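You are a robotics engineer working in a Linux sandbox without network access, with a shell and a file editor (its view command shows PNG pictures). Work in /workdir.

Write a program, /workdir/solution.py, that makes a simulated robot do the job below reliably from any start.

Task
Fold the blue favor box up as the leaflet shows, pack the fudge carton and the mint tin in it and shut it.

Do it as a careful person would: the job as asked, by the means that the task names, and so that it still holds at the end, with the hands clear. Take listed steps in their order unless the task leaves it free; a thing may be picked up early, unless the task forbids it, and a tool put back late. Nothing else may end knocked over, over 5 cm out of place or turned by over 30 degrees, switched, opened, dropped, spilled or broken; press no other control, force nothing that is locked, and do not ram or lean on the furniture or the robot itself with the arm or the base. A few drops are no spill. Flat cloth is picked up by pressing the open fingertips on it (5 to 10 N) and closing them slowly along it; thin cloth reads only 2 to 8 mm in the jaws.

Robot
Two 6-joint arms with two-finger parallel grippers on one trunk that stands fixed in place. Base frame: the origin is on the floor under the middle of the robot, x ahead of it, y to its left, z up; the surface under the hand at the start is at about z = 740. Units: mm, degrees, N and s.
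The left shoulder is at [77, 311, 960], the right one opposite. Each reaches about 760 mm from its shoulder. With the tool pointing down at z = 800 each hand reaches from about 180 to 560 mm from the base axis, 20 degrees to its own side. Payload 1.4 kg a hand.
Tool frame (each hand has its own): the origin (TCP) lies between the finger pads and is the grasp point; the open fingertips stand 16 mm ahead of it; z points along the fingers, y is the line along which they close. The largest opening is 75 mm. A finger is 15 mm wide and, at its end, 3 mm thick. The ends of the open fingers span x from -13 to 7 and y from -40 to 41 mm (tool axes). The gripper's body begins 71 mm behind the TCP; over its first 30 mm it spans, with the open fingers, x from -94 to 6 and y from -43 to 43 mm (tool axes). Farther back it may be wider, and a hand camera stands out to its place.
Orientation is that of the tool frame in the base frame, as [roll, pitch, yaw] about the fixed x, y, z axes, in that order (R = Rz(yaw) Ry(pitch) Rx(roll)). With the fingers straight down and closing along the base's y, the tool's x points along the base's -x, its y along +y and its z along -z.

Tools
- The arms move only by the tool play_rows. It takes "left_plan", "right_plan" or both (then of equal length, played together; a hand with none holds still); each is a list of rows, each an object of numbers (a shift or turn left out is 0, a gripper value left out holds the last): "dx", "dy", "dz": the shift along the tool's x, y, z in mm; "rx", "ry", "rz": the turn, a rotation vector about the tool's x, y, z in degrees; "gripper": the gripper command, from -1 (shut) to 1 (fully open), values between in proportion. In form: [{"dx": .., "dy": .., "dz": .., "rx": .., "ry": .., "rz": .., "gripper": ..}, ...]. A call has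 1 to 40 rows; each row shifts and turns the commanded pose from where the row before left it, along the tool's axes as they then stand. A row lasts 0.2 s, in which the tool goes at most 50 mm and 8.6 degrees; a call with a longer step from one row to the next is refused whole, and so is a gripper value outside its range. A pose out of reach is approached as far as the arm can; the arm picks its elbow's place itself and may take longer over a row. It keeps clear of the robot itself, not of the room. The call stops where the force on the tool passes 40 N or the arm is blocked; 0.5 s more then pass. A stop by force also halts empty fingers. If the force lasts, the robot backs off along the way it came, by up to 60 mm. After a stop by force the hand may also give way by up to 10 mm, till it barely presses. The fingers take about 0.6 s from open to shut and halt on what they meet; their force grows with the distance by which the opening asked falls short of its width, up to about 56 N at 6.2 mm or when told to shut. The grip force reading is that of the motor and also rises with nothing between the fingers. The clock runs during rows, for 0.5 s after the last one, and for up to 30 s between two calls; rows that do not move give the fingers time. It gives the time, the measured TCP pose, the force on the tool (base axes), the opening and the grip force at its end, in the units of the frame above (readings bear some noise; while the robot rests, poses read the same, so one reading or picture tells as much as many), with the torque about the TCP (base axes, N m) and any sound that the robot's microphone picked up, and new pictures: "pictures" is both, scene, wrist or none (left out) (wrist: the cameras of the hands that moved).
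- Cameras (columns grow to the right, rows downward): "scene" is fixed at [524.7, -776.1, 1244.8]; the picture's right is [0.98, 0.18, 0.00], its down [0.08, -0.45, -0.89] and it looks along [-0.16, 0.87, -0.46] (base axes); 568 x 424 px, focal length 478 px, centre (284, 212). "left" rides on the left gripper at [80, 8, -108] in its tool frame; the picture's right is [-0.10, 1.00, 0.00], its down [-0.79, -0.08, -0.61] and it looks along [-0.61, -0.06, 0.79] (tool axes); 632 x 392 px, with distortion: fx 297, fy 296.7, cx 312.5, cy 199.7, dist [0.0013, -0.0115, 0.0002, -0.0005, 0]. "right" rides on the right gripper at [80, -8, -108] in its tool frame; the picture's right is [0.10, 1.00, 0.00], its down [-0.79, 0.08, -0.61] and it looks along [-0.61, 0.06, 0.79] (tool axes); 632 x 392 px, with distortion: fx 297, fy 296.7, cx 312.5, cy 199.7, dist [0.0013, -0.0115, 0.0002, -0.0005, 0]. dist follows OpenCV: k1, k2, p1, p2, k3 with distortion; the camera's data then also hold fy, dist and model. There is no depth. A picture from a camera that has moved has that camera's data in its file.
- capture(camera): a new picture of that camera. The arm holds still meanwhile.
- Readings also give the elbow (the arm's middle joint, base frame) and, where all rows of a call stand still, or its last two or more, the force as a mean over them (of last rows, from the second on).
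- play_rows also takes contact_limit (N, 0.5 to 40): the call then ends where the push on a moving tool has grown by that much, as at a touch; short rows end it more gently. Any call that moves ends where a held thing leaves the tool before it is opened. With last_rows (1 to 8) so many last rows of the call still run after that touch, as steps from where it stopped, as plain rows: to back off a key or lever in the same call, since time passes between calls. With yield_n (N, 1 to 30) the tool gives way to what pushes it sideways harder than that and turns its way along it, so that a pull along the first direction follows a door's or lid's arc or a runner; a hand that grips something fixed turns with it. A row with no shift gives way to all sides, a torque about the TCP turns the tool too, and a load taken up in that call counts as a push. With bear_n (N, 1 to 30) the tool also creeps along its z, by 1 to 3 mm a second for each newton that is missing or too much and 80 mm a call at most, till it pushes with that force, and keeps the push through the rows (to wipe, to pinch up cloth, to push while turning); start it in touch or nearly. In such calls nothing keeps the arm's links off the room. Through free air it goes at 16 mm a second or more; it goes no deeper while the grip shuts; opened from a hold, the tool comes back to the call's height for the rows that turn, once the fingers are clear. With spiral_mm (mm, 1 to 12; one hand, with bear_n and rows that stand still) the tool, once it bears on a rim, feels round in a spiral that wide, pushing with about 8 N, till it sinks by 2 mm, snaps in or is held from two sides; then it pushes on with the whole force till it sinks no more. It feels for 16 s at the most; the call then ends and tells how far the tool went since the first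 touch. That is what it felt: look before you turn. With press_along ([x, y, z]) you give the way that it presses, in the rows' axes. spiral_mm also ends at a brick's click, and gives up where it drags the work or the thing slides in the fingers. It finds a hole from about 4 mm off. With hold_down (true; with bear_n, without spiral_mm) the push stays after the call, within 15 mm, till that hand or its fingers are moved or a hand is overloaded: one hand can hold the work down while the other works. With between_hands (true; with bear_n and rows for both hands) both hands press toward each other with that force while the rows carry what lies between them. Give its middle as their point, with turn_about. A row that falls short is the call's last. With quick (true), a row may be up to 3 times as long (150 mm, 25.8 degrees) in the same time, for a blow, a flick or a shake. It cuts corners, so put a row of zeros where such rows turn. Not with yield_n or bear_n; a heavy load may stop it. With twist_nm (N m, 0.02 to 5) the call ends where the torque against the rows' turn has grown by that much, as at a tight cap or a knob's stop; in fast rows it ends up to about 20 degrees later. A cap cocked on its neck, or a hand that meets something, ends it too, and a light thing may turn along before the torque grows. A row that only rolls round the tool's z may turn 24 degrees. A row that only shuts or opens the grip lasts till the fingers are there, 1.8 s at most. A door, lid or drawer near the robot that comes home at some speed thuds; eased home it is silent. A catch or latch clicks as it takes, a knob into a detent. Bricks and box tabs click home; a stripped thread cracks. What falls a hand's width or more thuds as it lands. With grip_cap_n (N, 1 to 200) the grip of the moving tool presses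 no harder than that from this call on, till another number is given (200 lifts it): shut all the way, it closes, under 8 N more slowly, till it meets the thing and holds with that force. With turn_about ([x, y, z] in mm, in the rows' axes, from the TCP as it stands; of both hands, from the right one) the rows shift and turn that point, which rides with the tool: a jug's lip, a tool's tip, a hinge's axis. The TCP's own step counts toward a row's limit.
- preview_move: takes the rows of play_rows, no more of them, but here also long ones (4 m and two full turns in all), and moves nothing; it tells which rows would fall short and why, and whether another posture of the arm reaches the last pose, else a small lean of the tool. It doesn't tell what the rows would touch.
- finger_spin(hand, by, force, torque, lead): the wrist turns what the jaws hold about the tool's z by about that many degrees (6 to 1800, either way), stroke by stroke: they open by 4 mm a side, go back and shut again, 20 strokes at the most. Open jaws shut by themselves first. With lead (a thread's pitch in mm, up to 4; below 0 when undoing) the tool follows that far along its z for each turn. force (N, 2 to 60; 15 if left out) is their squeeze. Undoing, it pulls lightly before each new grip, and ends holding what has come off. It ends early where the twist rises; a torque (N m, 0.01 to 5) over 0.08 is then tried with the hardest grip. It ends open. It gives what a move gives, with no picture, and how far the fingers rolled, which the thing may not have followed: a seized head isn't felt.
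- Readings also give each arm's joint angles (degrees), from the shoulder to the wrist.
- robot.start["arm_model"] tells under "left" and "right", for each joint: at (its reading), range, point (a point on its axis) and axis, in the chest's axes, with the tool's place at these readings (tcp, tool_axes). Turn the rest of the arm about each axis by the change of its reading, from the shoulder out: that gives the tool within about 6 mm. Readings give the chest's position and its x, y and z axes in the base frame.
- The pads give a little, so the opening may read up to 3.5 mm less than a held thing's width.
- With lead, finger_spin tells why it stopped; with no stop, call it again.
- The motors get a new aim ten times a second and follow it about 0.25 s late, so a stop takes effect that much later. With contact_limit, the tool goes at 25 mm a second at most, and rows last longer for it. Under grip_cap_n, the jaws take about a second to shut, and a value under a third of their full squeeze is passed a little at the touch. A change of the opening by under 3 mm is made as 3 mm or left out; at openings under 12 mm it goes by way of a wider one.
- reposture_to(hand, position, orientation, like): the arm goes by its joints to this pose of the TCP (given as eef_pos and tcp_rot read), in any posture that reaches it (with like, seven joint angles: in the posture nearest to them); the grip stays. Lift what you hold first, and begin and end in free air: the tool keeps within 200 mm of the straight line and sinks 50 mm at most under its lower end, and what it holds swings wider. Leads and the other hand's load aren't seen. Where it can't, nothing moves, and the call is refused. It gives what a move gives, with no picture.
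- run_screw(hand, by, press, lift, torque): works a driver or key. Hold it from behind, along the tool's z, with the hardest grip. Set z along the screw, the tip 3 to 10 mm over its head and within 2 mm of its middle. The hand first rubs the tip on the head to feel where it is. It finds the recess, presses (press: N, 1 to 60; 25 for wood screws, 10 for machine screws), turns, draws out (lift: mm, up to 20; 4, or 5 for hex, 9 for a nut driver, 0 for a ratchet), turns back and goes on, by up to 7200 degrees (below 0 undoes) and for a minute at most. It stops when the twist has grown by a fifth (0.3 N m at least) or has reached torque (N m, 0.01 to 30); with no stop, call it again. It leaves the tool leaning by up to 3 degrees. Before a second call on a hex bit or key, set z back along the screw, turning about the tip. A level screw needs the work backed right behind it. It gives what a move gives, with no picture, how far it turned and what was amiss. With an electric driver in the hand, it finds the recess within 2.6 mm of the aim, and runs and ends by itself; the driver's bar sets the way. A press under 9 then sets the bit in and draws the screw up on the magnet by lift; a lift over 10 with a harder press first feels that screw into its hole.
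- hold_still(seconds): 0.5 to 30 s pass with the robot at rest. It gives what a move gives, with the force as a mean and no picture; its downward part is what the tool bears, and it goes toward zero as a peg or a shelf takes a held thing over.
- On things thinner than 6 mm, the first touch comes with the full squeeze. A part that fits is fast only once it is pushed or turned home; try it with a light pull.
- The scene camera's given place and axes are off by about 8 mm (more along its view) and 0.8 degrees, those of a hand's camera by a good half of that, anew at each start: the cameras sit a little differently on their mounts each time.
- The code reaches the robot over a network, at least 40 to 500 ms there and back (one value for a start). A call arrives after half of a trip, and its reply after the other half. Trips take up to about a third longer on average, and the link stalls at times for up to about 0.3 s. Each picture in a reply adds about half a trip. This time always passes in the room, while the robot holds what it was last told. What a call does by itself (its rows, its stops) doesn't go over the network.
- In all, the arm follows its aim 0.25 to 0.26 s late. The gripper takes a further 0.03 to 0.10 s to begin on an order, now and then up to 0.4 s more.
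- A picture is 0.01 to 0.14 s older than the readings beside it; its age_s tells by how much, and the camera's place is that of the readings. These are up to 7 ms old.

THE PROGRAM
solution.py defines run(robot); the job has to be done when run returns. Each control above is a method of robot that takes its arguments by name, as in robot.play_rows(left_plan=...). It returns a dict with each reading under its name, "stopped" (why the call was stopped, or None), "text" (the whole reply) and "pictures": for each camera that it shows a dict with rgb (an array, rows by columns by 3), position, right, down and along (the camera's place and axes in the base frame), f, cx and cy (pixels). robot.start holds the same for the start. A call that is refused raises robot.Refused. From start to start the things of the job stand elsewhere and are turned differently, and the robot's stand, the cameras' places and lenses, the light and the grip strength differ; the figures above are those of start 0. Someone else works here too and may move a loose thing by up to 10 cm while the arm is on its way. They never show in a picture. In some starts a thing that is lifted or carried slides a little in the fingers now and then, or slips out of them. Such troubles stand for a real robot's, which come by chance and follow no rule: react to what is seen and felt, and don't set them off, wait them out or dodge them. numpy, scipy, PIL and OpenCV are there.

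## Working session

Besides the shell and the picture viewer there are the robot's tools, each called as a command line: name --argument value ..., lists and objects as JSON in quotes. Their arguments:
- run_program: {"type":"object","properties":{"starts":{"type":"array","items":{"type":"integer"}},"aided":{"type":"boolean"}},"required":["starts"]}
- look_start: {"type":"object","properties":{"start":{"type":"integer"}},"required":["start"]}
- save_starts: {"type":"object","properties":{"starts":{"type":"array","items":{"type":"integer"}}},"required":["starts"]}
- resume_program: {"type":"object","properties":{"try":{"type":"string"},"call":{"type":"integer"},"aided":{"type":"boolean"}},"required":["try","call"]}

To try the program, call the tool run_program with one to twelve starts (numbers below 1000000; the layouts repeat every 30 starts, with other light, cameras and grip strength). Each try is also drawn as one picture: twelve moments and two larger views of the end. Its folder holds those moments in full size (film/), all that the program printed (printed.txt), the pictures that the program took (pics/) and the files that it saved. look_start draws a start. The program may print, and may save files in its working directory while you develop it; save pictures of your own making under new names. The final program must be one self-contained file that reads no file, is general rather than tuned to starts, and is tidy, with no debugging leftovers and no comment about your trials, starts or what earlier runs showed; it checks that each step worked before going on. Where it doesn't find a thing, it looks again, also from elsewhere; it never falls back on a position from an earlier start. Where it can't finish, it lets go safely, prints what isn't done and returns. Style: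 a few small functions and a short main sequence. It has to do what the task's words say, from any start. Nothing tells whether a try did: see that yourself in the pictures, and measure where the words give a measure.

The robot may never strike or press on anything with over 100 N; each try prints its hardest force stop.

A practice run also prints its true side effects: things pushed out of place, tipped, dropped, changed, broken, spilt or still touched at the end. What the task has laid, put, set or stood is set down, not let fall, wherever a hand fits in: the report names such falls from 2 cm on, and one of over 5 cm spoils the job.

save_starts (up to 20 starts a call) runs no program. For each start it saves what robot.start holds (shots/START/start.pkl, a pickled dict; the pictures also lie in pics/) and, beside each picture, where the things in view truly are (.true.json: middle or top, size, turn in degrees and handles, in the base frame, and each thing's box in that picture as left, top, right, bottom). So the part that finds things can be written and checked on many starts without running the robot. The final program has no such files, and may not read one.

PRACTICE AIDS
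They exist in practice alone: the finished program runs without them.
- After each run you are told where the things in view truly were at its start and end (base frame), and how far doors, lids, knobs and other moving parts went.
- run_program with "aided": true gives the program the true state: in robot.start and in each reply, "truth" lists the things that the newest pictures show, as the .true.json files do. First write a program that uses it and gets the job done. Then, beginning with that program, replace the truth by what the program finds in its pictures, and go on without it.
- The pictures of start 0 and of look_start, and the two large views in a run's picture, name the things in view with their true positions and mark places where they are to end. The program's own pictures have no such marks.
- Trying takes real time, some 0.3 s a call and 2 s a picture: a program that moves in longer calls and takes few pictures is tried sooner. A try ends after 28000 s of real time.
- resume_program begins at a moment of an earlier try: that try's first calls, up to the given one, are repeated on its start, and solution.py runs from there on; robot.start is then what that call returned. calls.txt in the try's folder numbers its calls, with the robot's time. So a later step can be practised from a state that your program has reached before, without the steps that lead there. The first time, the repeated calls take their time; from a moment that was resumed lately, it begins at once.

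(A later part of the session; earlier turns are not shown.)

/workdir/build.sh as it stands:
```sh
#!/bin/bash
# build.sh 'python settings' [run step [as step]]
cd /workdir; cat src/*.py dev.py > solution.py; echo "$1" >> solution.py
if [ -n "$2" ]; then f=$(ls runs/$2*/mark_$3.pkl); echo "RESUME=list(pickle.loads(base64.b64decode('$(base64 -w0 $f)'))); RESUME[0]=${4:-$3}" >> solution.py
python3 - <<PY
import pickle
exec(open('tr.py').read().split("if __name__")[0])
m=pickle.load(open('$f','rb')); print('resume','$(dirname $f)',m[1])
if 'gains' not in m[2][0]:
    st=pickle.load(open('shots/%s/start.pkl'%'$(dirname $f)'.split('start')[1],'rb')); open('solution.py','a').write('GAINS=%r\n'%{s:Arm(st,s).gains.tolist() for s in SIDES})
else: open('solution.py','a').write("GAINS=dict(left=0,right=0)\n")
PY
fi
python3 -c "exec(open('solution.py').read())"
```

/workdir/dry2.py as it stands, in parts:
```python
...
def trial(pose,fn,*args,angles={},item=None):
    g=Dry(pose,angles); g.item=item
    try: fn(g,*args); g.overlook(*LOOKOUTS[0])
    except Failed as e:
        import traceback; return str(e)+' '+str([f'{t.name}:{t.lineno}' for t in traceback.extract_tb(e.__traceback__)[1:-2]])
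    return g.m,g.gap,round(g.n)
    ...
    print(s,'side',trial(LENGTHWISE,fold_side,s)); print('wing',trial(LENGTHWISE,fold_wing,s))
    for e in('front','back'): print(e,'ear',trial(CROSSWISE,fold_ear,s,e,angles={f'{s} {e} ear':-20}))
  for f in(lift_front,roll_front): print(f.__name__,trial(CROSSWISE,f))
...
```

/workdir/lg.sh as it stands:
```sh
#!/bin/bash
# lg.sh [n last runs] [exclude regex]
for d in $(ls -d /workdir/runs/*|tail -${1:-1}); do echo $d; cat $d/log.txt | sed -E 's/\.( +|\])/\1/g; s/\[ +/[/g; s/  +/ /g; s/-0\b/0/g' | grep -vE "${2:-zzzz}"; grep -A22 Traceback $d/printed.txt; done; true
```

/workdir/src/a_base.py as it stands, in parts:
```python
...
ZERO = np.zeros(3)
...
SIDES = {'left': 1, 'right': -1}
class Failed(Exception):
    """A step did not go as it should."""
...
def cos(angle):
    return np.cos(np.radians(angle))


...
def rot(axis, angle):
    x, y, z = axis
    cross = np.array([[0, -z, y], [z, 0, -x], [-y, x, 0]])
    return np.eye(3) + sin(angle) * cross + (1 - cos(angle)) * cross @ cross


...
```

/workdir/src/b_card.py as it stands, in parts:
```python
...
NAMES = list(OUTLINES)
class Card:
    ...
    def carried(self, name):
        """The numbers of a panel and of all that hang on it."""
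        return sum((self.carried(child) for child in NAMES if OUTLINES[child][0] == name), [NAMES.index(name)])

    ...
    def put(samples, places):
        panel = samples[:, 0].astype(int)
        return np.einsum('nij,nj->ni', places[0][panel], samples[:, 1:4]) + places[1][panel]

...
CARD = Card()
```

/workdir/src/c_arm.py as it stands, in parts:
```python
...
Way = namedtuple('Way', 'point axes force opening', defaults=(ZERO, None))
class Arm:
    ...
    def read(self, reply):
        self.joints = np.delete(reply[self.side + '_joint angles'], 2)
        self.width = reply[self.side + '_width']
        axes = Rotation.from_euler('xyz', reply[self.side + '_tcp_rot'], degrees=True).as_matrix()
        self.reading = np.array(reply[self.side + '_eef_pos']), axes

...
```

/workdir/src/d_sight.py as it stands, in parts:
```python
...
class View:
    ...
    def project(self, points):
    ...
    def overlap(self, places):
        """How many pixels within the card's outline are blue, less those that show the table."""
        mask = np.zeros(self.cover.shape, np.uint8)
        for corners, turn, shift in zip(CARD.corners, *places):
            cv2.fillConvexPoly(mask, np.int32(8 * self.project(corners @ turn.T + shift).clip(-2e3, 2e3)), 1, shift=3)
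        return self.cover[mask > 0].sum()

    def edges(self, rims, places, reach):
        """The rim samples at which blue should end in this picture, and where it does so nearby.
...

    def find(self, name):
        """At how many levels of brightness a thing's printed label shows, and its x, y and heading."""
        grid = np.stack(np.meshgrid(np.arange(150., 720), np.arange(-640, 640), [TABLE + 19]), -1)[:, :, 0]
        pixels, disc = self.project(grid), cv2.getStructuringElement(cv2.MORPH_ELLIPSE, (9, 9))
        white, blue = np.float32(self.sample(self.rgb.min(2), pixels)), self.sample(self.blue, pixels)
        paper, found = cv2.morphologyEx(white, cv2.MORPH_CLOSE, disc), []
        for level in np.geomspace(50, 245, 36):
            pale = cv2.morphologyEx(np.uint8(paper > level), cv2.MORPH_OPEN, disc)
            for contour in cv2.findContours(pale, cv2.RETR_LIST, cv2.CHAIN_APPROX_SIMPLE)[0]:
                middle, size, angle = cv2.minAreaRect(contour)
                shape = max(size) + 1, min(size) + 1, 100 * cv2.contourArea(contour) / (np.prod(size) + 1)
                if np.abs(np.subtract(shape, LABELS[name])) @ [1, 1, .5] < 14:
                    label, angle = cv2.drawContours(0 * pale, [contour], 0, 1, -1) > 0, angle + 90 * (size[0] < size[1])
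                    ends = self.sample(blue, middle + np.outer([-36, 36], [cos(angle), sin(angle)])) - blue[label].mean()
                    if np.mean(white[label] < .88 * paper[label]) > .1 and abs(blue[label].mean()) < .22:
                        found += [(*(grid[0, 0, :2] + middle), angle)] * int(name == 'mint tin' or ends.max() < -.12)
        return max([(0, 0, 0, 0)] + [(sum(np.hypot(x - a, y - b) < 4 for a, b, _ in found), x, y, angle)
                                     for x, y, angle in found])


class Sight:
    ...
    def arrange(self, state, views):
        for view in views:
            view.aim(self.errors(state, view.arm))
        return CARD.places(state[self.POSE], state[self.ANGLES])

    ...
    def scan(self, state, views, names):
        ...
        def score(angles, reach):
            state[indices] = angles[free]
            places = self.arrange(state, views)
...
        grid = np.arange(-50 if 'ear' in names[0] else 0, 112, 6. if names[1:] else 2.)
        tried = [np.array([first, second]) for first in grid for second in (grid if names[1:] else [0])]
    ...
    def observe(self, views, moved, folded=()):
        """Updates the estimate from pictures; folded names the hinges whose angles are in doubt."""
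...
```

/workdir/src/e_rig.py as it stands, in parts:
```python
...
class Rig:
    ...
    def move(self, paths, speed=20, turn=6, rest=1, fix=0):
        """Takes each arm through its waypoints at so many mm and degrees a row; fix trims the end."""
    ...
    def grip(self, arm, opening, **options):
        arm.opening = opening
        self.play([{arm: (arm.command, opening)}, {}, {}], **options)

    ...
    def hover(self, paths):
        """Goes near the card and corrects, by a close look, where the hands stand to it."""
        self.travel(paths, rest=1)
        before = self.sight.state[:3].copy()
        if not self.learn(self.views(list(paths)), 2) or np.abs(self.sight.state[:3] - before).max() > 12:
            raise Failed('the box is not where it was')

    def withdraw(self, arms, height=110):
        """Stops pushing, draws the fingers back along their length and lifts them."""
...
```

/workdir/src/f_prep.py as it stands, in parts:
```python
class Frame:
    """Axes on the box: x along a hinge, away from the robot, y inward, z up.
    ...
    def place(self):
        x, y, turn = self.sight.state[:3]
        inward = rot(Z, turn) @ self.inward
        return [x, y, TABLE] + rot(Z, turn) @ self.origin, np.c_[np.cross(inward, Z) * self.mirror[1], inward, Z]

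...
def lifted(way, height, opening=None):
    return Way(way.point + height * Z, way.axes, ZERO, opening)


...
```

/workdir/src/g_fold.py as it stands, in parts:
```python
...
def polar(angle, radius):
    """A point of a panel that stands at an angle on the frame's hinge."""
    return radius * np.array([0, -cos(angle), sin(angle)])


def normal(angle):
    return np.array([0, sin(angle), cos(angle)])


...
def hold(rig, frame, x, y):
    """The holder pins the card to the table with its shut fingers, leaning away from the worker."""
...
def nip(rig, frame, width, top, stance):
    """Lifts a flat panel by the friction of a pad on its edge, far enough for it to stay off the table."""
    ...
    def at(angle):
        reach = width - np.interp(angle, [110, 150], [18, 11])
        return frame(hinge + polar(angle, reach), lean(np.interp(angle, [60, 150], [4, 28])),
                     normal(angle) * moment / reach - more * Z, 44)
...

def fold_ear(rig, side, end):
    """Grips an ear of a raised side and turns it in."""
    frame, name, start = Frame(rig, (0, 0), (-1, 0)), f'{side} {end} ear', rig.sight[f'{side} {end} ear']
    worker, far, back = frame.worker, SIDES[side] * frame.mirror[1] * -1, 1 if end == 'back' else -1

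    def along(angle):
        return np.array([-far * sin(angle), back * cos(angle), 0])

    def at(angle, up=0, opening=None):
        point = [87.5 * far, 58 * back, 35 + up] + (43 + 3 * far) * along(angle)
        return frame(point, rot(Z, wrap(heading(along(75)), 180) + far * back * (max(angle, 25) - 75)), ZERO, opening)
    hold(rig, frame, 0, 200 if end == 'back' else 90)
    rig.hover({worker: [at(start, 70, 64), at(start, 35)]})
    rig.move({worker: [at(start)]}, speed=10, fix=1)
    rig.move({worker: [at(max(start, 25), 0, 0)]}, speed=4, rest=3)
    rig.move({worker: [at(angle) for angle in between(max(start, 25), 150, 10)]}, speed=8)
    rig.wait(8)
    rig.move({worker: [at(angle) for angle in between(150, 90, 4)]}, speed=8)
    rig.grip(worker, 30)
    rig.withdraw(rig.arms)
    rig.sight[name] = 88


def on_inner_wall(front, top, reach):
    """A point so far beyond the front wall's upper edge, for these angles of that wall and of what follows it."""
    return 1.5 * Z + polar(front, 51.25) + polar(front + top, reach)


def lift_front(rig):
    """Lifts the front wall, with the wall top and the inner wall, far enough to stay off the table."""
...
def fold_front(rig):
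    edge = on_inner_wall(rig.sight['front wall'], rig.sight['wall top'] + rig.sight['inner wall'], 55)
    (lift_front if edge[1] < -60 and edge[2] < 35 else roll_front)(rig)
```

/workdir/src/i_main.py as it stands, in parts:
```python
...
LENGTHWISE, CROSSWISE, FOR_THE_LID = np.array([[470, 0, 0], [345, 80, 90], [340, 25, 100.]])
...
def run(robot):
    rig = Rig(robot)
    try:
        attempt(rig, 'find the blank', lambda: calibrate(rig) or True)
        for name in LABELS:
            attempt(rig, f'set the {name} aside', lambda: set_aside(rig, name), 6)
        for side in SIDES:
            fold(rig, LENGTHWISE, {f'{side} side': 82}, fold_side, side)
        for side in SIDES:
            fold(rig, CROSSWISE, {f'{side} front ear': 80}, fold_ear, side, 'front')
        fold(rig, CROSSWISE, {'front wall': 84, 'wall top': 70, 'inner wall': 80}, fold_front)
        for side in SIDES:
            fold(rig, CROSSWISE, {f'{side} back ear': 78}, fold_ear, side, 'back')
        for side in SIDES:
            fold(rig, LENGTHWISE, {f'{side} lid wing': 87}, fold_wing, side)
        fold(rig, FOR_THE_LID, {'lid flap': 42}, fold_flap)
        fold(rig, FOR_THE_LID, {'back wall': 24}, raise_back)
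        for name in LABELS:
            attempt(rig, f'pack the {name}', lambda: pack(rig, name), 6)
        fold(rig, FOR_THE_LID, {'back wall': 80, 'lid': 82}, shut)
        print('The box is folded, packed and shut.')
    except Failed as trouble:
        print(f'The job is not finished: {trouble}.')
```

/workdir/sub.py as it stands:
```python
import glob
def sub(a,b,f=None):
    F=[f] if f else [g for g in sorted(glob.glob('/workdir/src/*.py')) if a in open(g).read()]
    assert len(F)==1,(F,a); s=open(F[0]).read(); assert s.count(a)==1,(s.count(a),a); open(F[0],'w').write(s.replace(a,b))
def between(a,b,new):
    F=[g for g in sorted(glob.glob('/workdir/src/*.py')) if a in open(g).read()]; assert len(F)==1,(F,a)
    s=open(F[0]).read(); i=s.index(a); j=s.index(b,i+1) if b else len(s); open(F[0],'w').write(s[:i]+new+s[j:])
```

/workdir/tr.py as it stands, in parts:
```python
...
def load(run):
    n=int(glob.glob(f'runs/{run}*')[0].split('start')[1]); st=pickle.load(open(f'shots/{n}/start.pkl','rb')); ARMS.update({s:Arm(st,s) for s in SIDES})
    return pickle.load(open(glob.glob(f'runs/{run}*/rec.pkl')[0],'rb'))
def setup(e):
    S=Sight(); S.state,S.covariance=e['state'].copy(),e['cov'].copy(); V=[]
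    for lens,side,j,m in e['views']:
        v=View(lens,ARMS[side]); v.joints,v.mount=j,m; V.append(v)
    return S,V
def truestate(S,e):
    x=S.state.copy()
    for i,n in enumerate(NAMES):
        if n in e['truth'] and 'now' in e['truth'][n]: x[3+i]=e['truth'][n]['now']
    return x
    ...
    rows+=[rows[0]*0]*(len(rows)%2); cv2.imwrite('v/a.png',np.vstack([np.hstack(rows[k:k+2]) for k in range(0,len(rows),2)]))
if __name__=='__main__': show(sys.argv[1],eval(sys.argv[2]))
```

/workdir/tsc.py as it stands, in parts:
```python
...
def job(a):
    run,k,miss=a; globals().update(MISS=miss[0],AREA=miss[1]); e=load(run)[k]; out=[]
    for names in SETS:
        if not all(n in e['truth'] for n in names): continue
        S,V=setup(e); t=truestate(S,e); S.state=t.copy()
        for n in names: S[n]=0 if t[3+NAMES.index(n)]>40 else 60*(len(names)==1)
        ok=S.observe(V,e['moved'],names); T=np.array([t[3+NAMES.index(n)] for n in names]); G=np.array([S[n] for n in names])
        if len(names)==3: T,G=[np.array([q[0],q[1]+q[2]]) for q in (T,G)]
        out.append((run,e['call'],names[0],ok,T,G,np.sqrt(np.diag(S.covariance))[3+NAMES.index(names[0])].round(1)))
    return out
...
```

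```bash
cd /workdir && python3 - <<'EOF'
from sub import *
between("def roll_front(","def fold_front(",'''def inner_finger(frame, point, tilt, opening, force=ZERO):
    return frame(point - rot(X, tilt) @ Y * opening / 2, rot(X, tilt), force, opening)


def roll_front(rig, frame, front, rest):
    """Stands the front wall up and rolls the inner wall over the ears, till the fingers straddle both."""
    worker, top = frame.worker, 52.75 * Z

    def behind(front, rest):
        angle = front + rest
        if rest > 75:  # a wall that has sprung back is pushed by the outer finger
            return inner_finger(frame, polar(front, 42) + 60 * rot(X, 35) @ Y, 35, 58, 2 * normal(front))
        point = on_inner_wall(front, rest, 38) - max(1.5, 25.5 - .3 * angle) * normal(angle)
        return inner_finger(frame, point, np.interp(angle, [90, 180], [25, 5]), 56, 2 * normal((front + angle) / 2))
    keys = [*np.linspace((front, rest), (50, 70), 5), (70, 72), (88, 72)]
    path = [behind(*angles) for angles in (keys if rest <= 75 else np.linspace((front, rest), (90, rest), 5))]
    away = Way(path[0].point - 18 * frame.place()[1][:, 1], path[0].axes)
    rig.hover({worker: [lifted(away, 70, 56), away]})
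    for way in path:
        rig.move({worker: [way]}, speed=6, rest=0)
    rig.move({worker: [inner_finger(frame, top + polar(a, 40) - 1.5 * normal(a), 45 - a / 4.5, 56, 4 * normal(a))
                       for a in (170, 180)]}, speed=6)
    for a in (15, 30, 45):
        point = top + 6.85 * Y + polar(180 + a, 36) - 1.5 * normal(180 + a)
        opening = point[1] + 1.5 + max(0, 10 - a / 3)
        rig.move({worker: [inner_finger(frame, point, max(0, 5 - a / 6), opening, [0, .8, -5 * cos(a)])]}, speed=4, rest=2)


def lock_front(rig, frame):
    """Pinches both walls together at their foot, where the tabs drag on the floor, and presses the tabs home."""
    worker, rig.clicks = frame.worker, 0

    def pinch(height, opening, down):
        rig.move({worker: [frame([0, max(3.5, opening / 2 - 2), height], force=[0, .8, -down], opening=opening)]}, speed=3, rest=3)
    for _ in range(3):
        pinch(5, 32, 4)
        pinch(7, 0, -1)
        if worker.width < 12:
            break
    for _ in range(3):
        pinch(7, 13, 0)
        pinch(28, 13, -2)
        pinch(26, 0, 0)
        rig.grip(worker, 0, grip_cap_n=10)
        for force in 10, 16, 22:
            pinch(20, 0, force)
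        pinch(18, 0, 0)
        rig.grip(worker, 13, grip_cap_n=200)
        if rig.clicks > 1:
            break
    rig.grip(worker, 40)


''')
between("def fold_front(",None,'''def fold_front(rig):
    frame, front, rest = Frame(rig, (61.5, 0), (-1, 0)), rig.sight['front wall'], rig.sight['wall top'] + rig.sight['inner wall']
    _, y, z = on_inner_wall(front, rest, 55)
    hold(rig, frame, 0, 82)
    if y < -60 and z < 35:
        return lift_front(rig, frame, z < 10)
    roll_front(rig, frame, front, rest)
    lock_front(rig, frame)
    rig.withdraw(rig.arms, 120)
    rig.sight['front wall'], rig.sight['wall top'], rig.sight['inner wall'] = 90, 84, 96
''')
between("def lift_front(","        nip(",'''def lift_front(rig, frame, flat):
    """Lifts the front wall, with the wall top and the inner wall, far enough to stay off the table."""
    width = 106.5
    if flat:
''')
EOF
./build.sh "VERB=2; STOP=8; KEEP=1; TRIES=2; WATCH=('lift','roll_front','pinch')" 075 9 8
```

```text
resume runs/075_start22 219
```

resume_program --try "runs/075_start22" --call 219 --aided true

```text
start 22: the program ran to its end; ended at 689 s after 80 calls; force stops 0; side effects: none; picture: runs/077_start22/film.png
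truly, at the start (base frame, mm): blue favor box middle [394.0, -85.0, 741.0], turned 134.0 degrees; fudge carton middle [442.0, 228.0, 749.0], turned 127.0 degrees; blue favor box inside top [393.0, -86.0, 743.0], turned 134.0 degrees; mint tin middle [460.0, -410.0, 749.0], turned 97.0 degrees; blue favor box right side middle [316.0, -5.0, 741.0], turned to -0.0 degrees (shut 90.0, open 0.0); blue favor box right front ear middle [379.0, 56.0, 741.0], turned to -0.0 degrees (shut 90.0, open 0.0); blue favor box right back ear middle [254.0, -65.0, 741.0], turned to 0.0 degrees (shut 90.0, open 0.0); blue favor box lid middle [273.0, -203.0, 741.0], turned to -0.0 degrees (shut 90.0, open 0.0); blue favor box back wall middle [331.0, -146.0, 741.0], turned to -0.0 degrees (shut 90.0, open 0.0); blue favor box right lid wing middle [201.0, -133.0, 741.0], turned to 0.0 degrees (shut 90.0, open 0.0); blue favor box front wall middle [457.0, -24.0, 741.0], turned to -0.0 degrees (shut 90.0, open 0.0); blue favor box wall top middle [478.0, -4.0, 741.0], turned to -0.0 degrees (shut 90.0, open 0.0); blue favor box lid flap middle [217.0, -257.0, 741.0], turned to 0.0 degrees (shut 90.0, open 0.0); blue favor box left lid wing middle [340.0, -277.0, 741.0], turned to 0.0 degrees (shut 90.0, open 0.0); blue favor box left back ear middle [410.0, -226.0, 741.0], turned to 0.0 degrees (shut 90.0, open 0.0); blue favor box inner wall middle [498.0, 15.0, 741.0], turned to -0.0 degrees (shut 90.0, open 0.0)
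truly, at the end (base frame, mm): blue favor box middle [352.0, 84.0, 741.0], turned -180.0 degrees; fudge carton middle [342.0, 414.0, 749.0], turned 180.0 degrees; blue favor box inside top [352.0, 83.0, 743.0], turned -180.0 degrees; mint tin middle [460.0, -410.0, 749.0], turned 97.0 degrees; blue favor box wall top middle [352.0, 143.0, 792.0], turned to 90.9 degrees (shut 90.0, open 0.0); blue favor box front wall middle [352.0, 146.0, 767.0], turned to 89.4 degrees (shut 90.0, open 0.0); blue favor box inner wall middle [352.0, 139.0, 767.0], turned to 88.3 degrees (shut 90.0, open 0.0); blue favor box back wall middle [353.0, -3.0, 742.0], turned to 0.1 degrees (shut 90.0, open 0.0); blue favor box right back ear middle [250.0, 2.0, 767.0], turned to -34.3 degrees (shut 90.0, open 0.0); blue favor box right side middle [266.0, 84.0, 767.0], turned to 90.0 degrees (shut 90.0, open 0.0); blue favor box left back ear middle [446.0, -1.0, 767.0], turned to -13.7 degrees (shut 90.0, open 0.0); blue favor box left side middle [439.0, 85.0, 767.0], turned to 89.3 degrees (shut 90.0, open 0.0); blue favor box lid middle [354.0, -85.0, 742.0], turned to -0.1 degrees (shut 90.0, open 0.0); blue favor box right lid wing middle [253.0, -89.0, 742.0], turned to 0.1 degrees (shut 90.0, open 0.0); blue favor box left lid wing middle [454.0, -87.0, 742.0], turned to 0.1 degrees (shut 90.0, open 0.0); blue favor box lid flap middle [354.0, -162.0, 742.0], turned to -0.0 degrees (shut 90.0, open 0.0)
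truly, parts that move: blue favor box right side turns from 90 (shut) to 0 (open) degrees: -0 at the start, -0 to 90.1 on the way, 90 at the end; blue favor box right front ear turns from 90 (shut) to 0 (open) degrees: -0 at the start, -0 to 90.1 on the way, 89.6 at the end; blue favor box right back ear turns from 90 (shut) to 0 (open) degrees: 0 at the start, -34.5 to 0 on the way, -34.3 at the end; blue favor box lid turns from 90 (shut) to 0 (open) degrees: -0 at the start, -0.1 to -0 on the way, -0.1 at the end; blue favor box back wall turns from 90 (shut) to 0 (open) degrees: -0 at the start, -0 to 0.2 on the way, 0.1 at the end; blue favor box right lid wing turns from 90 (shut) to 0 (open) degrees: 0 at the start, 0 to 0.1 on the way, 0.1 at the end; blue favor box front wall turns from 90 (shut) to 0 (open) degrees: -0 at the start, -0 to 90.5 on the way, 89.4 at the end; blue favor box wall top turns from 90 (shut) to 0 (open) degrees: -0 at the start, -0 to 98.3 on the way, 90.9 at the end
The job is not finished: could not fold the front wall and the wall top and the inner wall.
```

```bash
cd /workdir && ./lg.sh
```

```text
/workdir/runs/077_start22
== 8 fold the front wall and the wall top and the inner wall call 219 t 0
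 #221 step lr ok 0.83 [344 84 90] err [-9 1 -1] fw=24/22 wt=11/23 iw=11/1 3s
 #223 hold rl ok 0.84 [344 85 90] err [-9 2 -1] wt=11/23 iw=11/1 1s
 226 roll_front:13 l[-1 -128 29] d[-1 -3 -1] w56 fw=22 wt=23 ls=88 lfe=89 lbe=-13 rs=90 rfe=89 rbe=-34
 #227 roll_front l ok 0.83 [343 87 90] err [-10 4 -1] wt=11/23 iw=11/1 0s
 228 roll_front:15 l[1 -104 33] d[1 2 3] w56 wt=26 iw=2
 229 roll_front:15 l[1 -86 50] d[0 4 3] w56 fw=36 wt=27
 230 roll_front:15 l[1 -67 61] d[1 4 3] w56 fw=46 wt=32 iw=4
 231 roll_front:15 l[2 -53 68] d[1 3 4] w56 fw=54 wt=36 iw=5
 232 roll_front:15 l[2 -35 72] d[2 5 7] w56 fw=65 wt=40 iw=7
 233 roll_front:15 l[2 -8 72] d[1 6 4] w56 fw=85
 234 roll_front:15 l[2 6 65] d[1 -1 3] w56 fw=90 wt=52 iw=10 lfe=90
 235 roll_front:16 l[1 10 51] d[1 -2 0] w56 wt=77
 236 roll_front:21 l[1 14 43] d[1 -3 -1] w49 wt=93 ls=90 lbe=-16
 237 roll_front:21 l[1 18 38] d[1 0 2] w40 wt=98 iw=14
 238 roll_front:21 l[1 17 33] d[1 1 4] w35 iw=25
 239 pinch:1 l[3 16 3] d[3 2 -2] w32 iw=55
 240 pinch:1 l[4 5 3] d[4 2 -4] w8 wt=70 iw=110 lbe=-14
 241 pinch:1 l[8 7 8] d[8 3 1] w13 wt=78 iw=101
 242 pinch:1 l[3 6 31] d[3 1 3] w13
 243 pinch:1 l[4 5 30] d[4 2 4] w9
 ! heard: click, click
 245 pinch:1 l[4 4 28] d[4 1 8] w9 wt=81
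 246 pinch:1 l[5 4 18] d[5 1 -2] w10 wt=85 iw=95
 247 pinch:1 l[5 4 7] d[5 1 -13] w10 wt=87 iw=93
 248 pinch:1 l[4 5 8] d[4 1 -10] w9
 #253 step lr ok 0.74 [345 85 90] err [-8 2 0] fw=88/89 wt=49/86 iw=52/93 3s
 #255 hold rl ok 0.75 [343 85 91] err [-10 2 1] wt=48/86 iw=50/93 1s
 258 roll_front:13 l[-3 5 57] d[-3 -1 -3] w56
 #259 roll_front l ok 0.77 [343 86 91] err [-10 3 1] wt=49/86 iw=50/93 0s
 260 roll_front:15 l[1 25 59] d[1 0 0] w59
 261 roll_front:15 l[1 24 59] d[1 0 0] w59
 262 roll_front:15 l[1 24 59] d[1 -1 -1] w59
 263 roll_front:15 l[1 24 59] d[1 -1 -1] w59
 264 roll_front:15 l[1 25 59] d[1 -1 -1] w59
 265 roll_front:16 l[-1 7 46] d[-1 -5 -6] w56
 266 roll_front:21 l[-1 16 37] d[-1 -2 -7] w48
 267 roll_front:21 l[1 19 30] d[1 0 -6] w40
 268 roll_front:21 l[4 14 23] d[4 -2 -6] w35
 269 pinch:1 l[3 12 1] d[3 -2 -4] w32
 270 pinch:1 l[3 3 2] d[3 0 -5] w8
 271 pinch:1 l[8 6 8] d[8 1 1] w14
 272 pinch:1 l[5 5 31] d[5 0 3] w14
 273 pinch:1 l[5 4 30] d[5 1 4] w9
 275 pinch:1 l[5 3 29] d[5 -1 9] w10
 276 pinch:1 l[6 2 16] d[6 -1 -4] w10 wt=90 iw=91
 277 pinch:1 l[6 2 5] d[6 -1 -15] w10
 278 pinch:1 l[5 3 7] d[5 0 -11] w9
 280 pinch:1 l[4 3 6] d[4 -2 -1] w13 iw=89
 281 pinch:1 l[4 4 31] d[4 0 3] w13
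 282 pinch:1 l[5 3 30] d[5 0 4] w9
 284 pinch:1 l[5 3 26] d[5 -1 6] w10
 285 pinch:1 l[6 2 15] d[6 -1 -5] w10
 286 pinch:1 l[6 2 3] d[6 -2 -17] w10 wt=92
 287 pinch:1 l[5 3 5] d[5 -1 -13] w9
 289 pinch:1 l[4 3 4] d[4 -2 -3] w13
 290 pinch:1 l[4 4 30] d[4 0 2] w13
 291 pinch:1 l[4 4 30] d[4 0 4] w9
 293 pinch:1 l[5 3 26] d[5 -1 6] w10
 294 pinch:1 l[5 2 15] d[5 -1 -5] w10
 295 pinch:1 l[6 2 3] d[6 -1 -17] w10
 296 pinch:1 l[5 2 4] d[5 -1 -14] w9
END call 299 t 689.0 pics 6
```

```bash
cd /workdir && cat > tm.py <<'EOF'
exec(open('tr.py').read().split("if __name__")[0])
rows=[]
run,call,names,cands=sys.argv[1],int(sys.argv[2]),sys.argv[3].split(','),eval(sys.argv[4])
for e in load(run):
    if e['call']==call:
        S,V=setup(e); S.state=truestate(S,e); S.observe(V,e['moved'])
        for ang in cands:
          x=S.state.copy(); x[[3+NAMES.index(n) for n in names]]=ang
          pl=S.arrange(x,V); row=[]
          r=CARD.rims[np.isin(CARD.rims[:,0],CARD.carried(names[0]))]
          for v in V:
            c=np.clip(v.project(CARD.put(r,S.arrange(S.state,V)).mean(0)),[150,100],[482,292]).astype(int)-[150,100]
            im=cv2.resize(v.lens['rgb'][c[1]:c[1]+200,c[0]:c[0]+300,::-1],None,fx=2,fy=2)
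            _,p,o,off=v.edges(r,pl,3); print(ang,v.arm.side,len(off),np.sum(np.nan_to_num(np.exp(-2*(off/3)**2))-.35).round(1),v.overlap(pl)/20)
            for q,f in zip(p,off): cv2.circle(im,tuple(((q+.5-c)*2).astype(int)),2,(255,0,255) if np.isnan(f) else (0,255,0) if abs(f)<1.5 else (0,255,255),-1)
            row.append(im)
          rows.append(np.hstack(row))
cv2.imwrite('v/a.png',np.vstack(rows))
EOF
python3 tm.py 077 253 "front wall,wall top,inner wall" "[(89,86,93),(88,49,52)]"
```

```text
(89, 86, 93) left 24 13.4 434.25
(89, 86, 93) right 16 9.4 2019.85
(88, 49, 52) left 26 14.3 434.65
(88, 49, 52) right 84 19.1 2017.2
```

View /workdir/v/a.png

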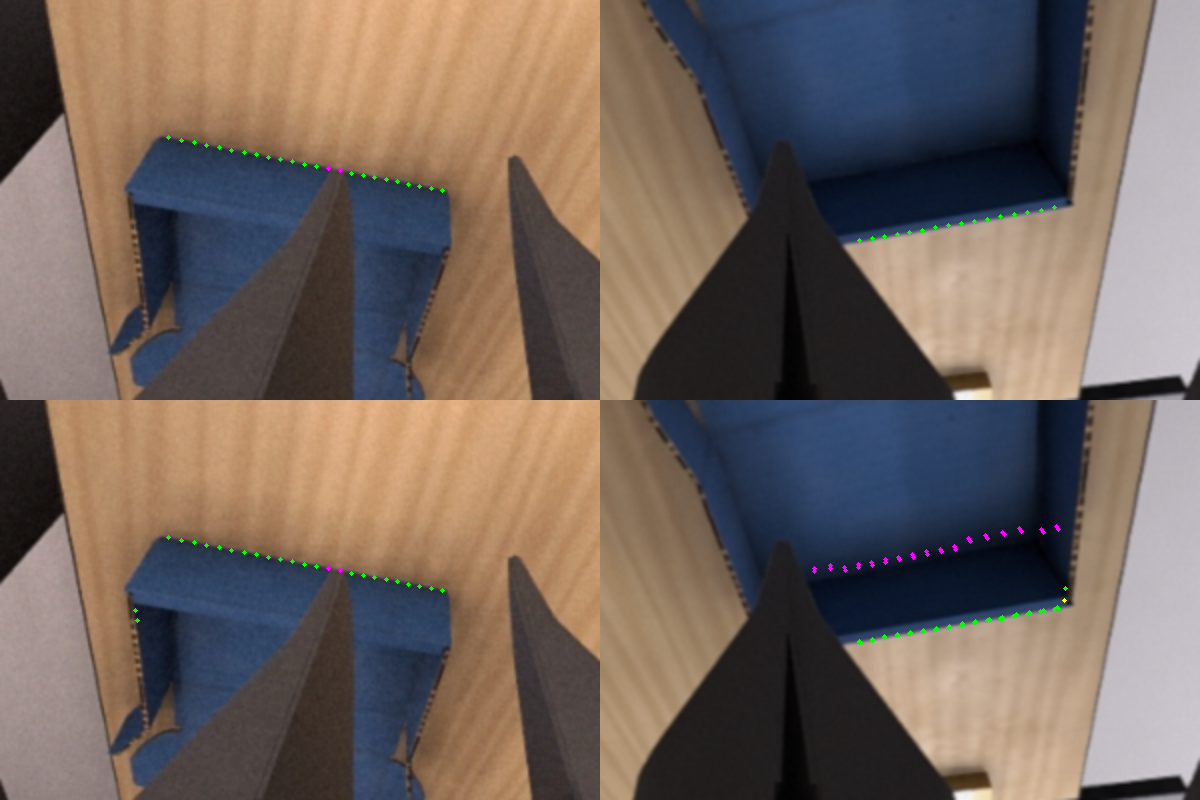

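```bash
cd /workdir && python3 - <<'EOF'
from sub import *
sub('''            return sum(np.sum(np.nan_to_num(np.exp(-2 * (view.edges(rims, places, reach)[3] / reach) ** 2)) - .35)
                       + view.overlap(places) / 20 for view in views)
''','''            return sum(view.support(rims, places, reach) + view.overlap(places) / 20 for view in views)
''')
sub('''    def find(self''','''    def support(self, rims, places, reach):
        """The length of the rims that show in the picture, less that of those that should and don't."""
        _, pixels, _, offsets = self.edges(rims, places, reach)
        crowd = np.exp(-np.sum((pixels[:, None] - pixels) ** 2, 2) / 128).sum(1)
        return 2.5 * np.sum((np.nan_to_num(np.exp(-2 * (offsets / reach) ** 2)) - .4) / crowd)

    def find(self''')
sub("globals().update(MISS=miss[0],AREA=miss[1]); ","",'tsc.py')
EOF
export OMP_NUM_THREADS=1 OPENBLAS_NUM_THREADS=1; time python3 tsc.py 072,075,076,077 "[0]"
```

```text
miss 0 84 median 0.9479007530213068
{'front wall': [1.95, 2.7], 'back wall': [1.85, 2.1700000000000004], 'left side': [0.75, 0.9], 'right front ear': [1.6, 2.7100000000000013], 'left back ear': [1.3, 1.3], 'right lid wing': [3.2, 5.37]}
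   075 188 right lid wing True [0.1] [-6.] 3.2
   075 219 right lid wing True [0.1] [71.1] 5.2
   075 221 right lid wing True [0.1] [-9.3] 5.1
   075 234 right lid wing True [0.1] [75.9] 5.3
   076 221 right lid wing True [0.1] [97.2] 5.4
   077 221 right lid wing True [0.1] [94.6] 5.5
   077 253 front wall True [ 89.4 179.2] [ 88.4 121. ] 1.5
real	1m24.280s
user	2m25.965s
sys	0m0.765s
```

```bash
cd /workdir && sed -i 's|np.sum(np.nan_to_num(np.exp(-2\*(off/3)\*\*2))-.35).round(1)|v.support(r,pl,3).round(1)|' tm.py && python3 tm.py 077 253 "front wall,wall top,inner wall" "[(89,86,93),(88,60,61)]"
```

```text
(89, 86, 93) left 24 9.8 434.25
(89, 86, 93) right 16 7.6 2019.85
(88, 60, 61) left 24 9.8 434.65
(88, 60, 61) right 32 7.3 2017.2
```

View /workdir/v/a.png

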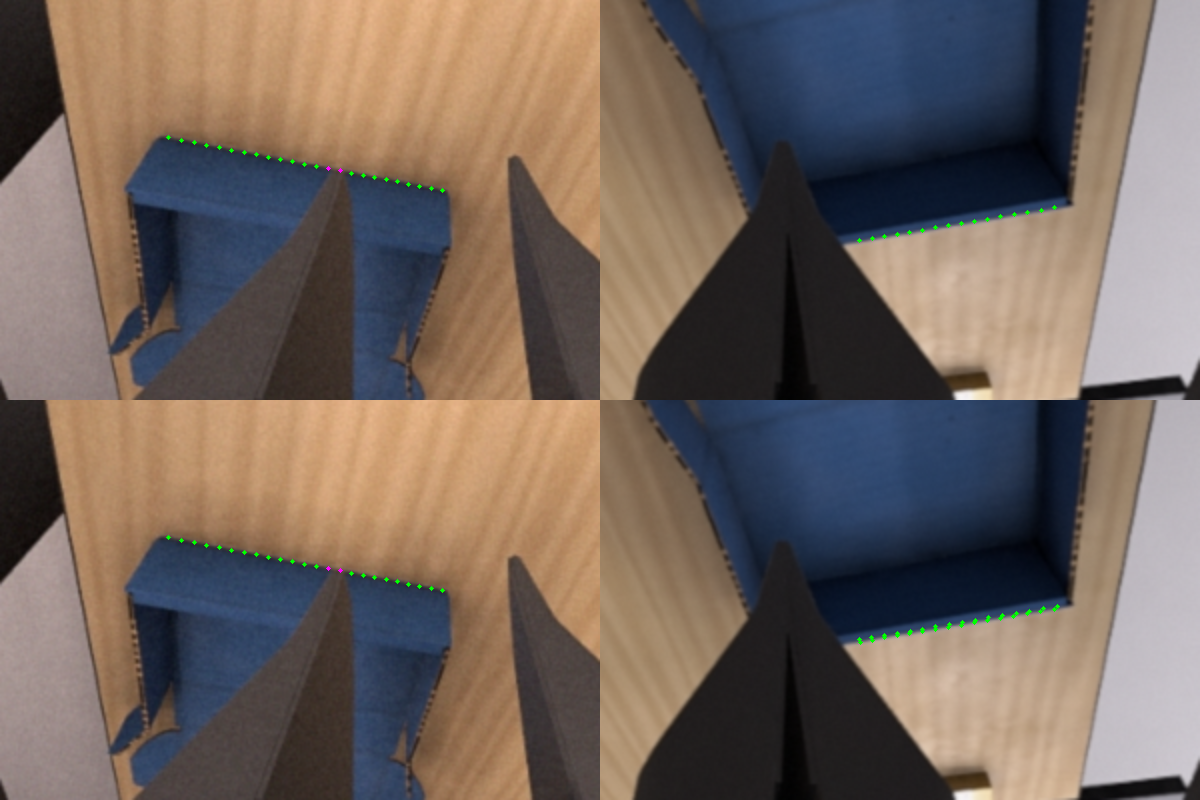

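```bash
cd /workdir && python3 - <<'EOF'
from sub import *
sub('''            return sum(view.support(rims, places, reach) + view.overlap(places) / 20 for view in views)
''','''            surprise = np.abs(angles[free] - self.state[indices]).sum() / 30
            return sum(view.support(rims, places, reach) + view.overlap(places) / 20 for view in views) - surprise
''')
sub("{'front wall': 84, 'wall top': 70, 'inner wall': 80}","{'front wall': 84, 'wall top': 40, 'inner wall': 40}")
EOF
grep -n "pics\|call" runs/077*/log.txt | head -3; sed -n 1,3p runs/077*/calls.txt; ./build.sh "VERB=2; STOP=14; KEEP=1; TRIES=2; WATCH=('lift','fold_ear','overbend','raise_back')" 075 9 8
```

```text
1:== 8 fold the front wall and the wall top and the inner wall call 219 t 0
63:END call 299 t 689.0 pics 6
1 1.3 s play_rows
2 2.7 s play_rows
3 5.9 s play_rows
resume runs/075_start22 219
```

resume_program --try "runs/075_start22" --call 219 --aided true

```text
start 22: the program ran to its end; ended at 695 s after 66 calls; force stops 0; side effects: none; picture: runs/078_start22/film.png
truly, at the start (base frame, mm): blue favor box middle [394.0, -85.0, 741.0], turned 134.0 degrees; fudge carton middle [442.0, 228.0, 749.0], turned 127.0 degrees; blue favor box inside top [393.0, -86.0, 743.0], turned 134.0 degrees; mint tin middle [460.0, -410.0, 749.0], turned 97.0 degrees; blue favor box right side middle [316.0, -5.0, 741.0], turned to -0.0 degrees (shut 90.0, open 0.0); blue favor box right front ear middle [379.0, 56.0, 741.0], turned to -0.0 degrees (shut 90.0, open 0.0); blue favor box right back ear middle [254.0, -65.0, 741.0], turned to 0.0 degrees (shut 90.0, open 0.0); blue favor box lid middle [273.0, -203.0, 741.0], turned to -0.0 degrees (shut 90.0, open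 0.0); blue favor box back wall middle [331.0, -146.0, 741.0], turned to -0.0 degrees (shut 90.0, open 0.0); blue favor box right lid wing middle [201.0, -133.0, 741.0], turned to 0.0 degrees (shut 90.0, open 0.0); blue favor box front wall middle [457.0, -24.0, 741.0], turned to -0.0 degrees (shut 90.0, open 0.0); blue favor box wall top middle [478.0, -4.0, 741.0], turned to -0.0 degrees (shut 90.0, open 0.0); blue favor box lid flap middle [217.0, -257.0, 741.0], turned to 0.0 degrees (shut 90.0, open 0.0); blue favor box left lid wing middle [340.0, -277.0, 741.0], turned to 0.0 degrees (shut 90.0, open 0.0); blue favor box left back ear middle [410.0, -226.0, 741.0], turned to 0.0 degrees (shut 90.0, open 0.0); blue favor box inner wall middle [498.0, 15.0, 741.0], turned to -0.0 degrees (shut 90.0, open 0.0)
truly, at the end (base frame, mm): blue favor box middle [362.0, 85.0, 742.0], turned 178.0 degrees; fudge carton middle [342.0, 414.0, 749.0], turned 180.0 degrees; blue favor box inside top [362.0, 83.0, 743.0], turned 178.0 degrees; mint tin middle [460.0, -410.0, 749.0], turned 97.0 degrees; blue favor box left back ear middle [417.0, 24.0, 767.0], turned to 88.3 degrees (shut 90.0, open 0.0); blue favor box lid flap middle [354.0, -162.0, 742.0], turned to 0.2 degrees (shut 90.0, open 0.0); blue favor box left side middle [448.0, 82.0, 768.0], turned to 91.5 degrees (shut 90.0, open 0.0); blue favor box back wall middle [359.0, -3.0, 742.0], turned to -1.2 degrees (shut 90.0, open 0.0); blue favor box wall top middle [364.0, 143.0, 793.0], turned to 85.4 degrees (shut 90.0, open 0.0); blue favor box lid middle [356.0, -85.0, 741.0], turned to 0.8 degrees (shut 90.0, open 0.0); blue favor box inner wall middle [363.0, 139.0, 768.0], turned to 93.7 degrees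 (shut 90.0, open 0.0); blue favor box front wall middle [364.0, 147.0, 767.0], turned to 89.5 degrees (shut 90.0, open 0.0); blue favor box right side middle [275.0, 88.0, 768.0], turned to 90.0 degrees (shut 90.0, open 0.0); blue favor box right back ear middle [257.0, 6.0, 768.0], turned to -34.4 degrees (shut 90.0, open 0.0); blue favor box right lid wing middle [256.0, -84.0, 742.0], turned to 0.3 degrees (shut 90.0, open 0.0); blue favor box left lid wing middle [457.0, -91.0, 742.0], turned to 0.3 degrees (shut 90.0, open 0.0)
truly, parts that move: blue favor box right side turns from 90 (shut) to 0 (open) degrees: -0 at the start, -0 to 90.1 on the way, 90 at the end; blue favor box right front ear turns from 90 (shut) to 0 (open) degrees: -0 at the start, -0 to 90.1 on the way, 89.6 at the end; blue favor box right back ear turns from 90 (shut) to 0 (open) degrees: 0 at the start, -34.5 to 0 on the way, -34.4 at the end; blue favor box lid turns from 90 (shut) to 0 (open) degrees: -0 at the start, -0 to 2.3 on the way, 0.8 at the end; blue favor box back wall turns from 90 (shut) to 0 (open) degrees: -0 at the start, -3.1 to 0.2 on the way, -1.2 at the end; blue favor box right lid wing turns from 90 (shut) to 0 (open) degrees: 0 at the start, 0 to 0.3 on the way, 0.3 at the end; blue favor box front wall turns from 90 (shut) to 0 (open) degrees: -0 at the start, -0 to 90.5 on the way, 89.5 at the end; blue favor box wall top turns from 90 (shut) to 0 (open) degrees: -0 at the start, -0 to 98.6 on the way, 85.4 at the end
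The job is not finished: could not fold the left back ear.
```

```bash
cd /workdir && ./lg.sh 1 "hold rl ok"
```

```text
/workdir/runs/078_start22
== 8 fold the front wall and the wall top and the inner wall call 219 t 0
 #221 step lr ok 0.83 [344 84 90] err [-9 1 -1] fw=23/22 wt=12/23 iw=12/1 3s
 #227 roll_front l ok 0.77 [344 85 90] err [-9 2 -1] wt=11/23 iw=11/1 0s
 ! heard: click, click
 #253 step lr ok 0.81 [345 84 90] err [-8 1 0] fw=88/89 wt=81/85 iw=81/94 3s
== 9 fold the left back ear call 253 t 591
 #255 step lr ok 0.84 [345 86 91] err [-8 3 1] wt=81/85 iw=81/94 lbe=-15/-14 1s
 260 fold_ear:12 l[98 101 65] d[-2 -2 -5] w65 fw=90 wt=85 iw=94 ls=89 lfe=90 lbe=-14 rs=90 rfe=90 rbe=-34
 #261 fold_ear l ok 0.73 [346 84 90] err [-7 1 0] wt=77/85 iw=81/94 0s
 263 fold_ear:13 l[100 103 34] d[0 0 -1] w65
 264 fold_ear:14 l[70 102 40] d[2 2 5] w0 lbe=1
 265 fold_ear:15 l[70 20 39] d[5 2 4] w0
 267 fold_ear:17 l[45 58 38] d[3 0 3] w0
 269 fold_ear:19 l[42 58 108] d[0 0 -2] w30 r[3 227 109] d[1 -1 -1] w0
 #271 step lr ok 0.89 [345 85 90] err [-8 2 0] wt=77/85 iw=81/94 lbe=0/1 1s
 276 fold_ear:12 l[85 105 66] d[-2 1 -4] w63
 #277 fold_ear l ok 0.78 [346 85 90] err [-7 2 0] wt=74/85 iw=81/94 0s
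 279 fold_ear:13 l[89 105 35] d[1 1 0] w63
 280 fold_ear:14 l[75 100 35] d[7 0 0] w2 ls=91 lbe=23
 281 fold_ear:15 l[70 22 36] d[6 4 1] w2 bw=-2 lbe=148
 283 fold_ear:17 l[48 60 36] d[7 2 1] w2 lid=2 lbe=89
 285 fold_ear:19 l[41 57 109] d[0 -1 -1] w30 r[3 226 109] d[1 -2 -1] w0
END call 285 t 694.9 pics 10
```

```bash
cd /workdir && cat > t11.py <<'EOF'
src=open('dry2.py').read().split("if __name__")[0]
exec(src)
import inspect
code=open('src/g_fold.py').read(); i=code.index('def fold_ear'); code=code[i:code.index('def on_inner',i)]
for m in (25,10,0,-15,-30):
    exec(code.replace('max(angle, 25)',f'max(angle, {m})').replace('max(start, 25)',f'max(start, {m})'))
    print(m)
    for s in SIDES:
        for e in('front','back'): print('  ',s,e,*[trial(CROSSWISE+d,fold_ear,s,e,angles={f'{s} {e} ear':-30})[:2] for d in ([0,0,-6],[0,0,6])])
EOF
python3 t11.py | sed "s/fold_ear//g; s/'//g"; python3 -c "
exec(open('tr.py').read().split('if __name__')[0]); print(ARMS['left'].range)"
```

```text
25
   left front ((20, left, 4, overlook:105), (84, :16)) ((20, left, 4, overlook:105), (83, :16))
   left back ((9, left, 4, :13), (68, :14)) ((10, left, 4, :13), (65, :15))
   right front ((20, left, 4, overlook:105), (80, :16)) ((18, left, 6, :13), (60, :16))
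   right back ((20, left, 4, overlook:105), (48, :15)) ((10, left, 6, :16), (41, :15))
10
   left front ((20, left, 4, overlook:105), (84, :16)) ((20, left, 4, overlook:105), (83, :16))
   left back ((5, left, 6, :15), (57, :14)) th
   right front ((20, left, 4, overlook:105), (80, :16)) ((3, left, 6, :13), (61, :16))
   right back ((20, left, 4, overlook:105), (46, :15)) ((10, left, 6, :16), (40, :16))
0
   left front ((20, left, 4, overlook:105), (84, :16)) ((20, left, 4, overlook:105), (83, :16))
   left back th th
   right front ((12, left, 6, :13), (80, :16)) th
   right back ((20, left, 4, overlook:105), (45, :16)) ((10, left, 6, :16), (41, :16))
-15
   left front ((20, left, 4, overlook:105), (84, :16)) ((20, left, 4, overlook:105), (83, :16))
   left back th th
   right front th th
   right back ((20, left, 4, overlook:105), (46, :16)) ((10, left, 6, :16), (41, :16))
-30
   left front ((15, left, 6, :13), (84, :16)) ((20, left, 4, overlook:105), (83, :16))
   left back th th
   right front th th
   right back ((20, left, 4, overlook:105), (46, :16)) ((10, left, 6, :16), (40, :16))
[[-148.  173.]
 [ -88.  118.]
 [   2.  175.]
 [ -88.   88.]
 [   2.  178.]
 [-118.  118.]]
```

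```bash
cd /workdir && python3 - <<'EOF'
from sub import *
sub("58 * back, 35 + up]","58 * back, 31 + up]")
sub('''    rig.move({worker: [at(max(start, 25), 0, 0)]}, speed=4, rest=3)
''','''    rig.move({worker: [at(max(start, 25), -2, 0)]}, speed=4, rest=3)
    if worker.width < 1:
        raise Failed(f'the {name} is not between the fingers')
''')
sub("[at(start, 70, 64), at(start, 35)]","[at(start, 74, 64), at(start, 39)]")
EOF
./build.sh "VERB=2; STOP=14; KEEP=1; TRIES=3; WATCH=('lift','fold_ear','overbend','raise_back')" 078 9
```

```text
resume runs/078_start22 253
```

resume_program --try "runs/078_start22" --call 253 --aided true

```text
start 22: the program ran to its end; ended at 898 s after 127 calls; force stops 0; side effects: fv box lid is still touched; picture: runs/079_start22/film.png
truly, at the start (base frame, mm): blue favor box middle [394.0, -85.0, 741.0], turned 134.0 degrees; fudge carton middle [442.0, 228.0, 749.0], turned 127.0 degrees; blue favor box inside top [393.0, -86.0, 743.0], turned 134.0 degrees; mint tin middle [460.0, -410.0, 749.0], turned 97.0 degrees; blue favor box right side middle [316.0, -5.0, 741.0], turned to -0.0 degrees (shut 90.0, open 0.0); blue favor box right front ear middle [379.0, 56.0, 741.0], turned to -0.0 degrees (shut 90.0, open 0.0); blue favor box right back ear middle [254.0, -65.0, 741.0], turned to 0.0 degrees (shut 90.0, open 0.0); blue favor box lid middle [273.0, -203.0, 741.0], turned to -0.0 degrees (shut 90.0, open 0.0); blue favor box back wall middle [331.0, -146.0, 741.0], turned to -0.0 degrees (shut 90.0, open 0.0); blue favor box right lid wing middle [201.0, -133.0, 741.0], turned to 0.0 degrees (shut 90.0, open 0.0); blue favor box front wall middle [457.0, -24.0, 741.0], turned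 to -0.0 degrees (shut 90.0, open 0.0); blue favor box wall top middle [478.0, -4.0, 741.0], turned to -0.0 degrees (shut 90.0, open 0.0); blue favor box lid flap middle [217.0, -257.0, 741.0], turned to 0.0 degrees (shut 90.0, open 0.0); blue favor box left lid wing middle [340.0, -277.0, 741.0], turned to 0.0 degrees (shut 90.0, open 0.0); blue favor box left back ear middle [410.0, -226.0, 741.0], turned to 0.0 degrees (shut 90.0, open 0.0); blue favor box inner wall middle [498.0, 15.0, 741.0], turned to -0.0 degrees (shut 90.0, open 0.0)
truly, at the end (base frame, mm): blue favor box middle [482.0, 2.0, 742.0], turned 90.0 degrees; fudge carton middle [342.0, 414.0, 749.0], turned 180.0 degrees; mint tin middle [460.0, -410.0, 749.0], turned 97.0 degrees; blue favor box lid middle [313.0, 3.0, 741.0], turned to 0.0 degrees (shut 90.0, open 0.0); blue favor box lid flap middle [235.0, 4.0, 742.0], turned to 0.3 degrees (shut 90.0, open 0.0); blue favor box left lid wing middle [309.0, -77.0, 760.0], turned to 95.9 degrees (shut 90.0, open 0.0); blue favor box back wall middle [395.0, 3.0, 742.0], turned to -0.1 degrees (shut 90.0, open 0.0); blue favor box right lid wing middle [310.0, 104.0, 742.0], turned to 0.4 degrees (shut 90.0, open 0.0); blue favor box left back ear middle [422.0, -55.0, 766.0], turned to 87.6 degrees (shut 90.0, open 0.0); blue favor box right back ear middle [423.0, 60.0, 767.0], turned to 88.6 degrees (shut 90.0, open 0.0); blue favor box left side middle [481.0, -84.0, 767.0], turned to 91.3 degrees (shut 90.0, open 0.0); blue favor box right side middle [482.0, 89.0, 767.0], turned to 90.8 degrees (shut 90.0, open 0.0); blue favor box inner wall middle [536.0, 2.0, 768.0], turned to 93.7 degrees (shut 90.0, open 0.0); blue favor box wall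 top middle [540.0, 2.0, 793.0], turned to 85.4 degrees (shut 90.0, open 0.0); blue favor box front wall middle [544.0, 2.0, 767.0], turned to 89.5 degrees (shut 90.0, open 0.0)
truly, parts that move: blue favor box right side turns from 90 (shut) to 0 (open) degrees: -0 at the start, -0 to 91.4 on the way, 90.8 at the end; blue favor box right front ear turns from 90 (shut) to 0 (open) degrees: -0 at the start, -0 to 90.1 on the way, 89.6 at the end; blue favor box right back ear turns from 90 (shut) to 0 (open) degrees: 0 at the start, -34.5 to 149.4 on the way, 88.6 at the end; blue favor box lid turns from 90 (shut) to 0 (open) degrees: -0 at the start, -0 to 2.7 on the way, 0 at the end; blue favor box back wall turns from 90 (shut) to 0 (open) degrees: -0 at the start, -3.4 to 0.4 on the way, -0.1 at the end; blue favor box right lid wing turns from 90 (shut) to 0 (open) degrees: 0 at the start, 0 to 0.4 on the way, 0.4 at the end; blue favor box front wall turns from 90 (shut) to 0 (open) degrees: -0 at the start, -0 to 90.5 on the way, 89.5 at the end; blue favor box wall top turns from 90 (shut) to 0 (open) degrees: -0 at the start, -0 to 98.6 on the way, 85.4 at the end
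Trouble while trying to fold the right lid wing: a hand could not follow its path
Trouble while trying to fold the right lid wing: a hand could not follow its path
Trouble while trying to fold the right lid wing: a hand could not follow its path
The job is not finished: could not fold the right lid wing.
```

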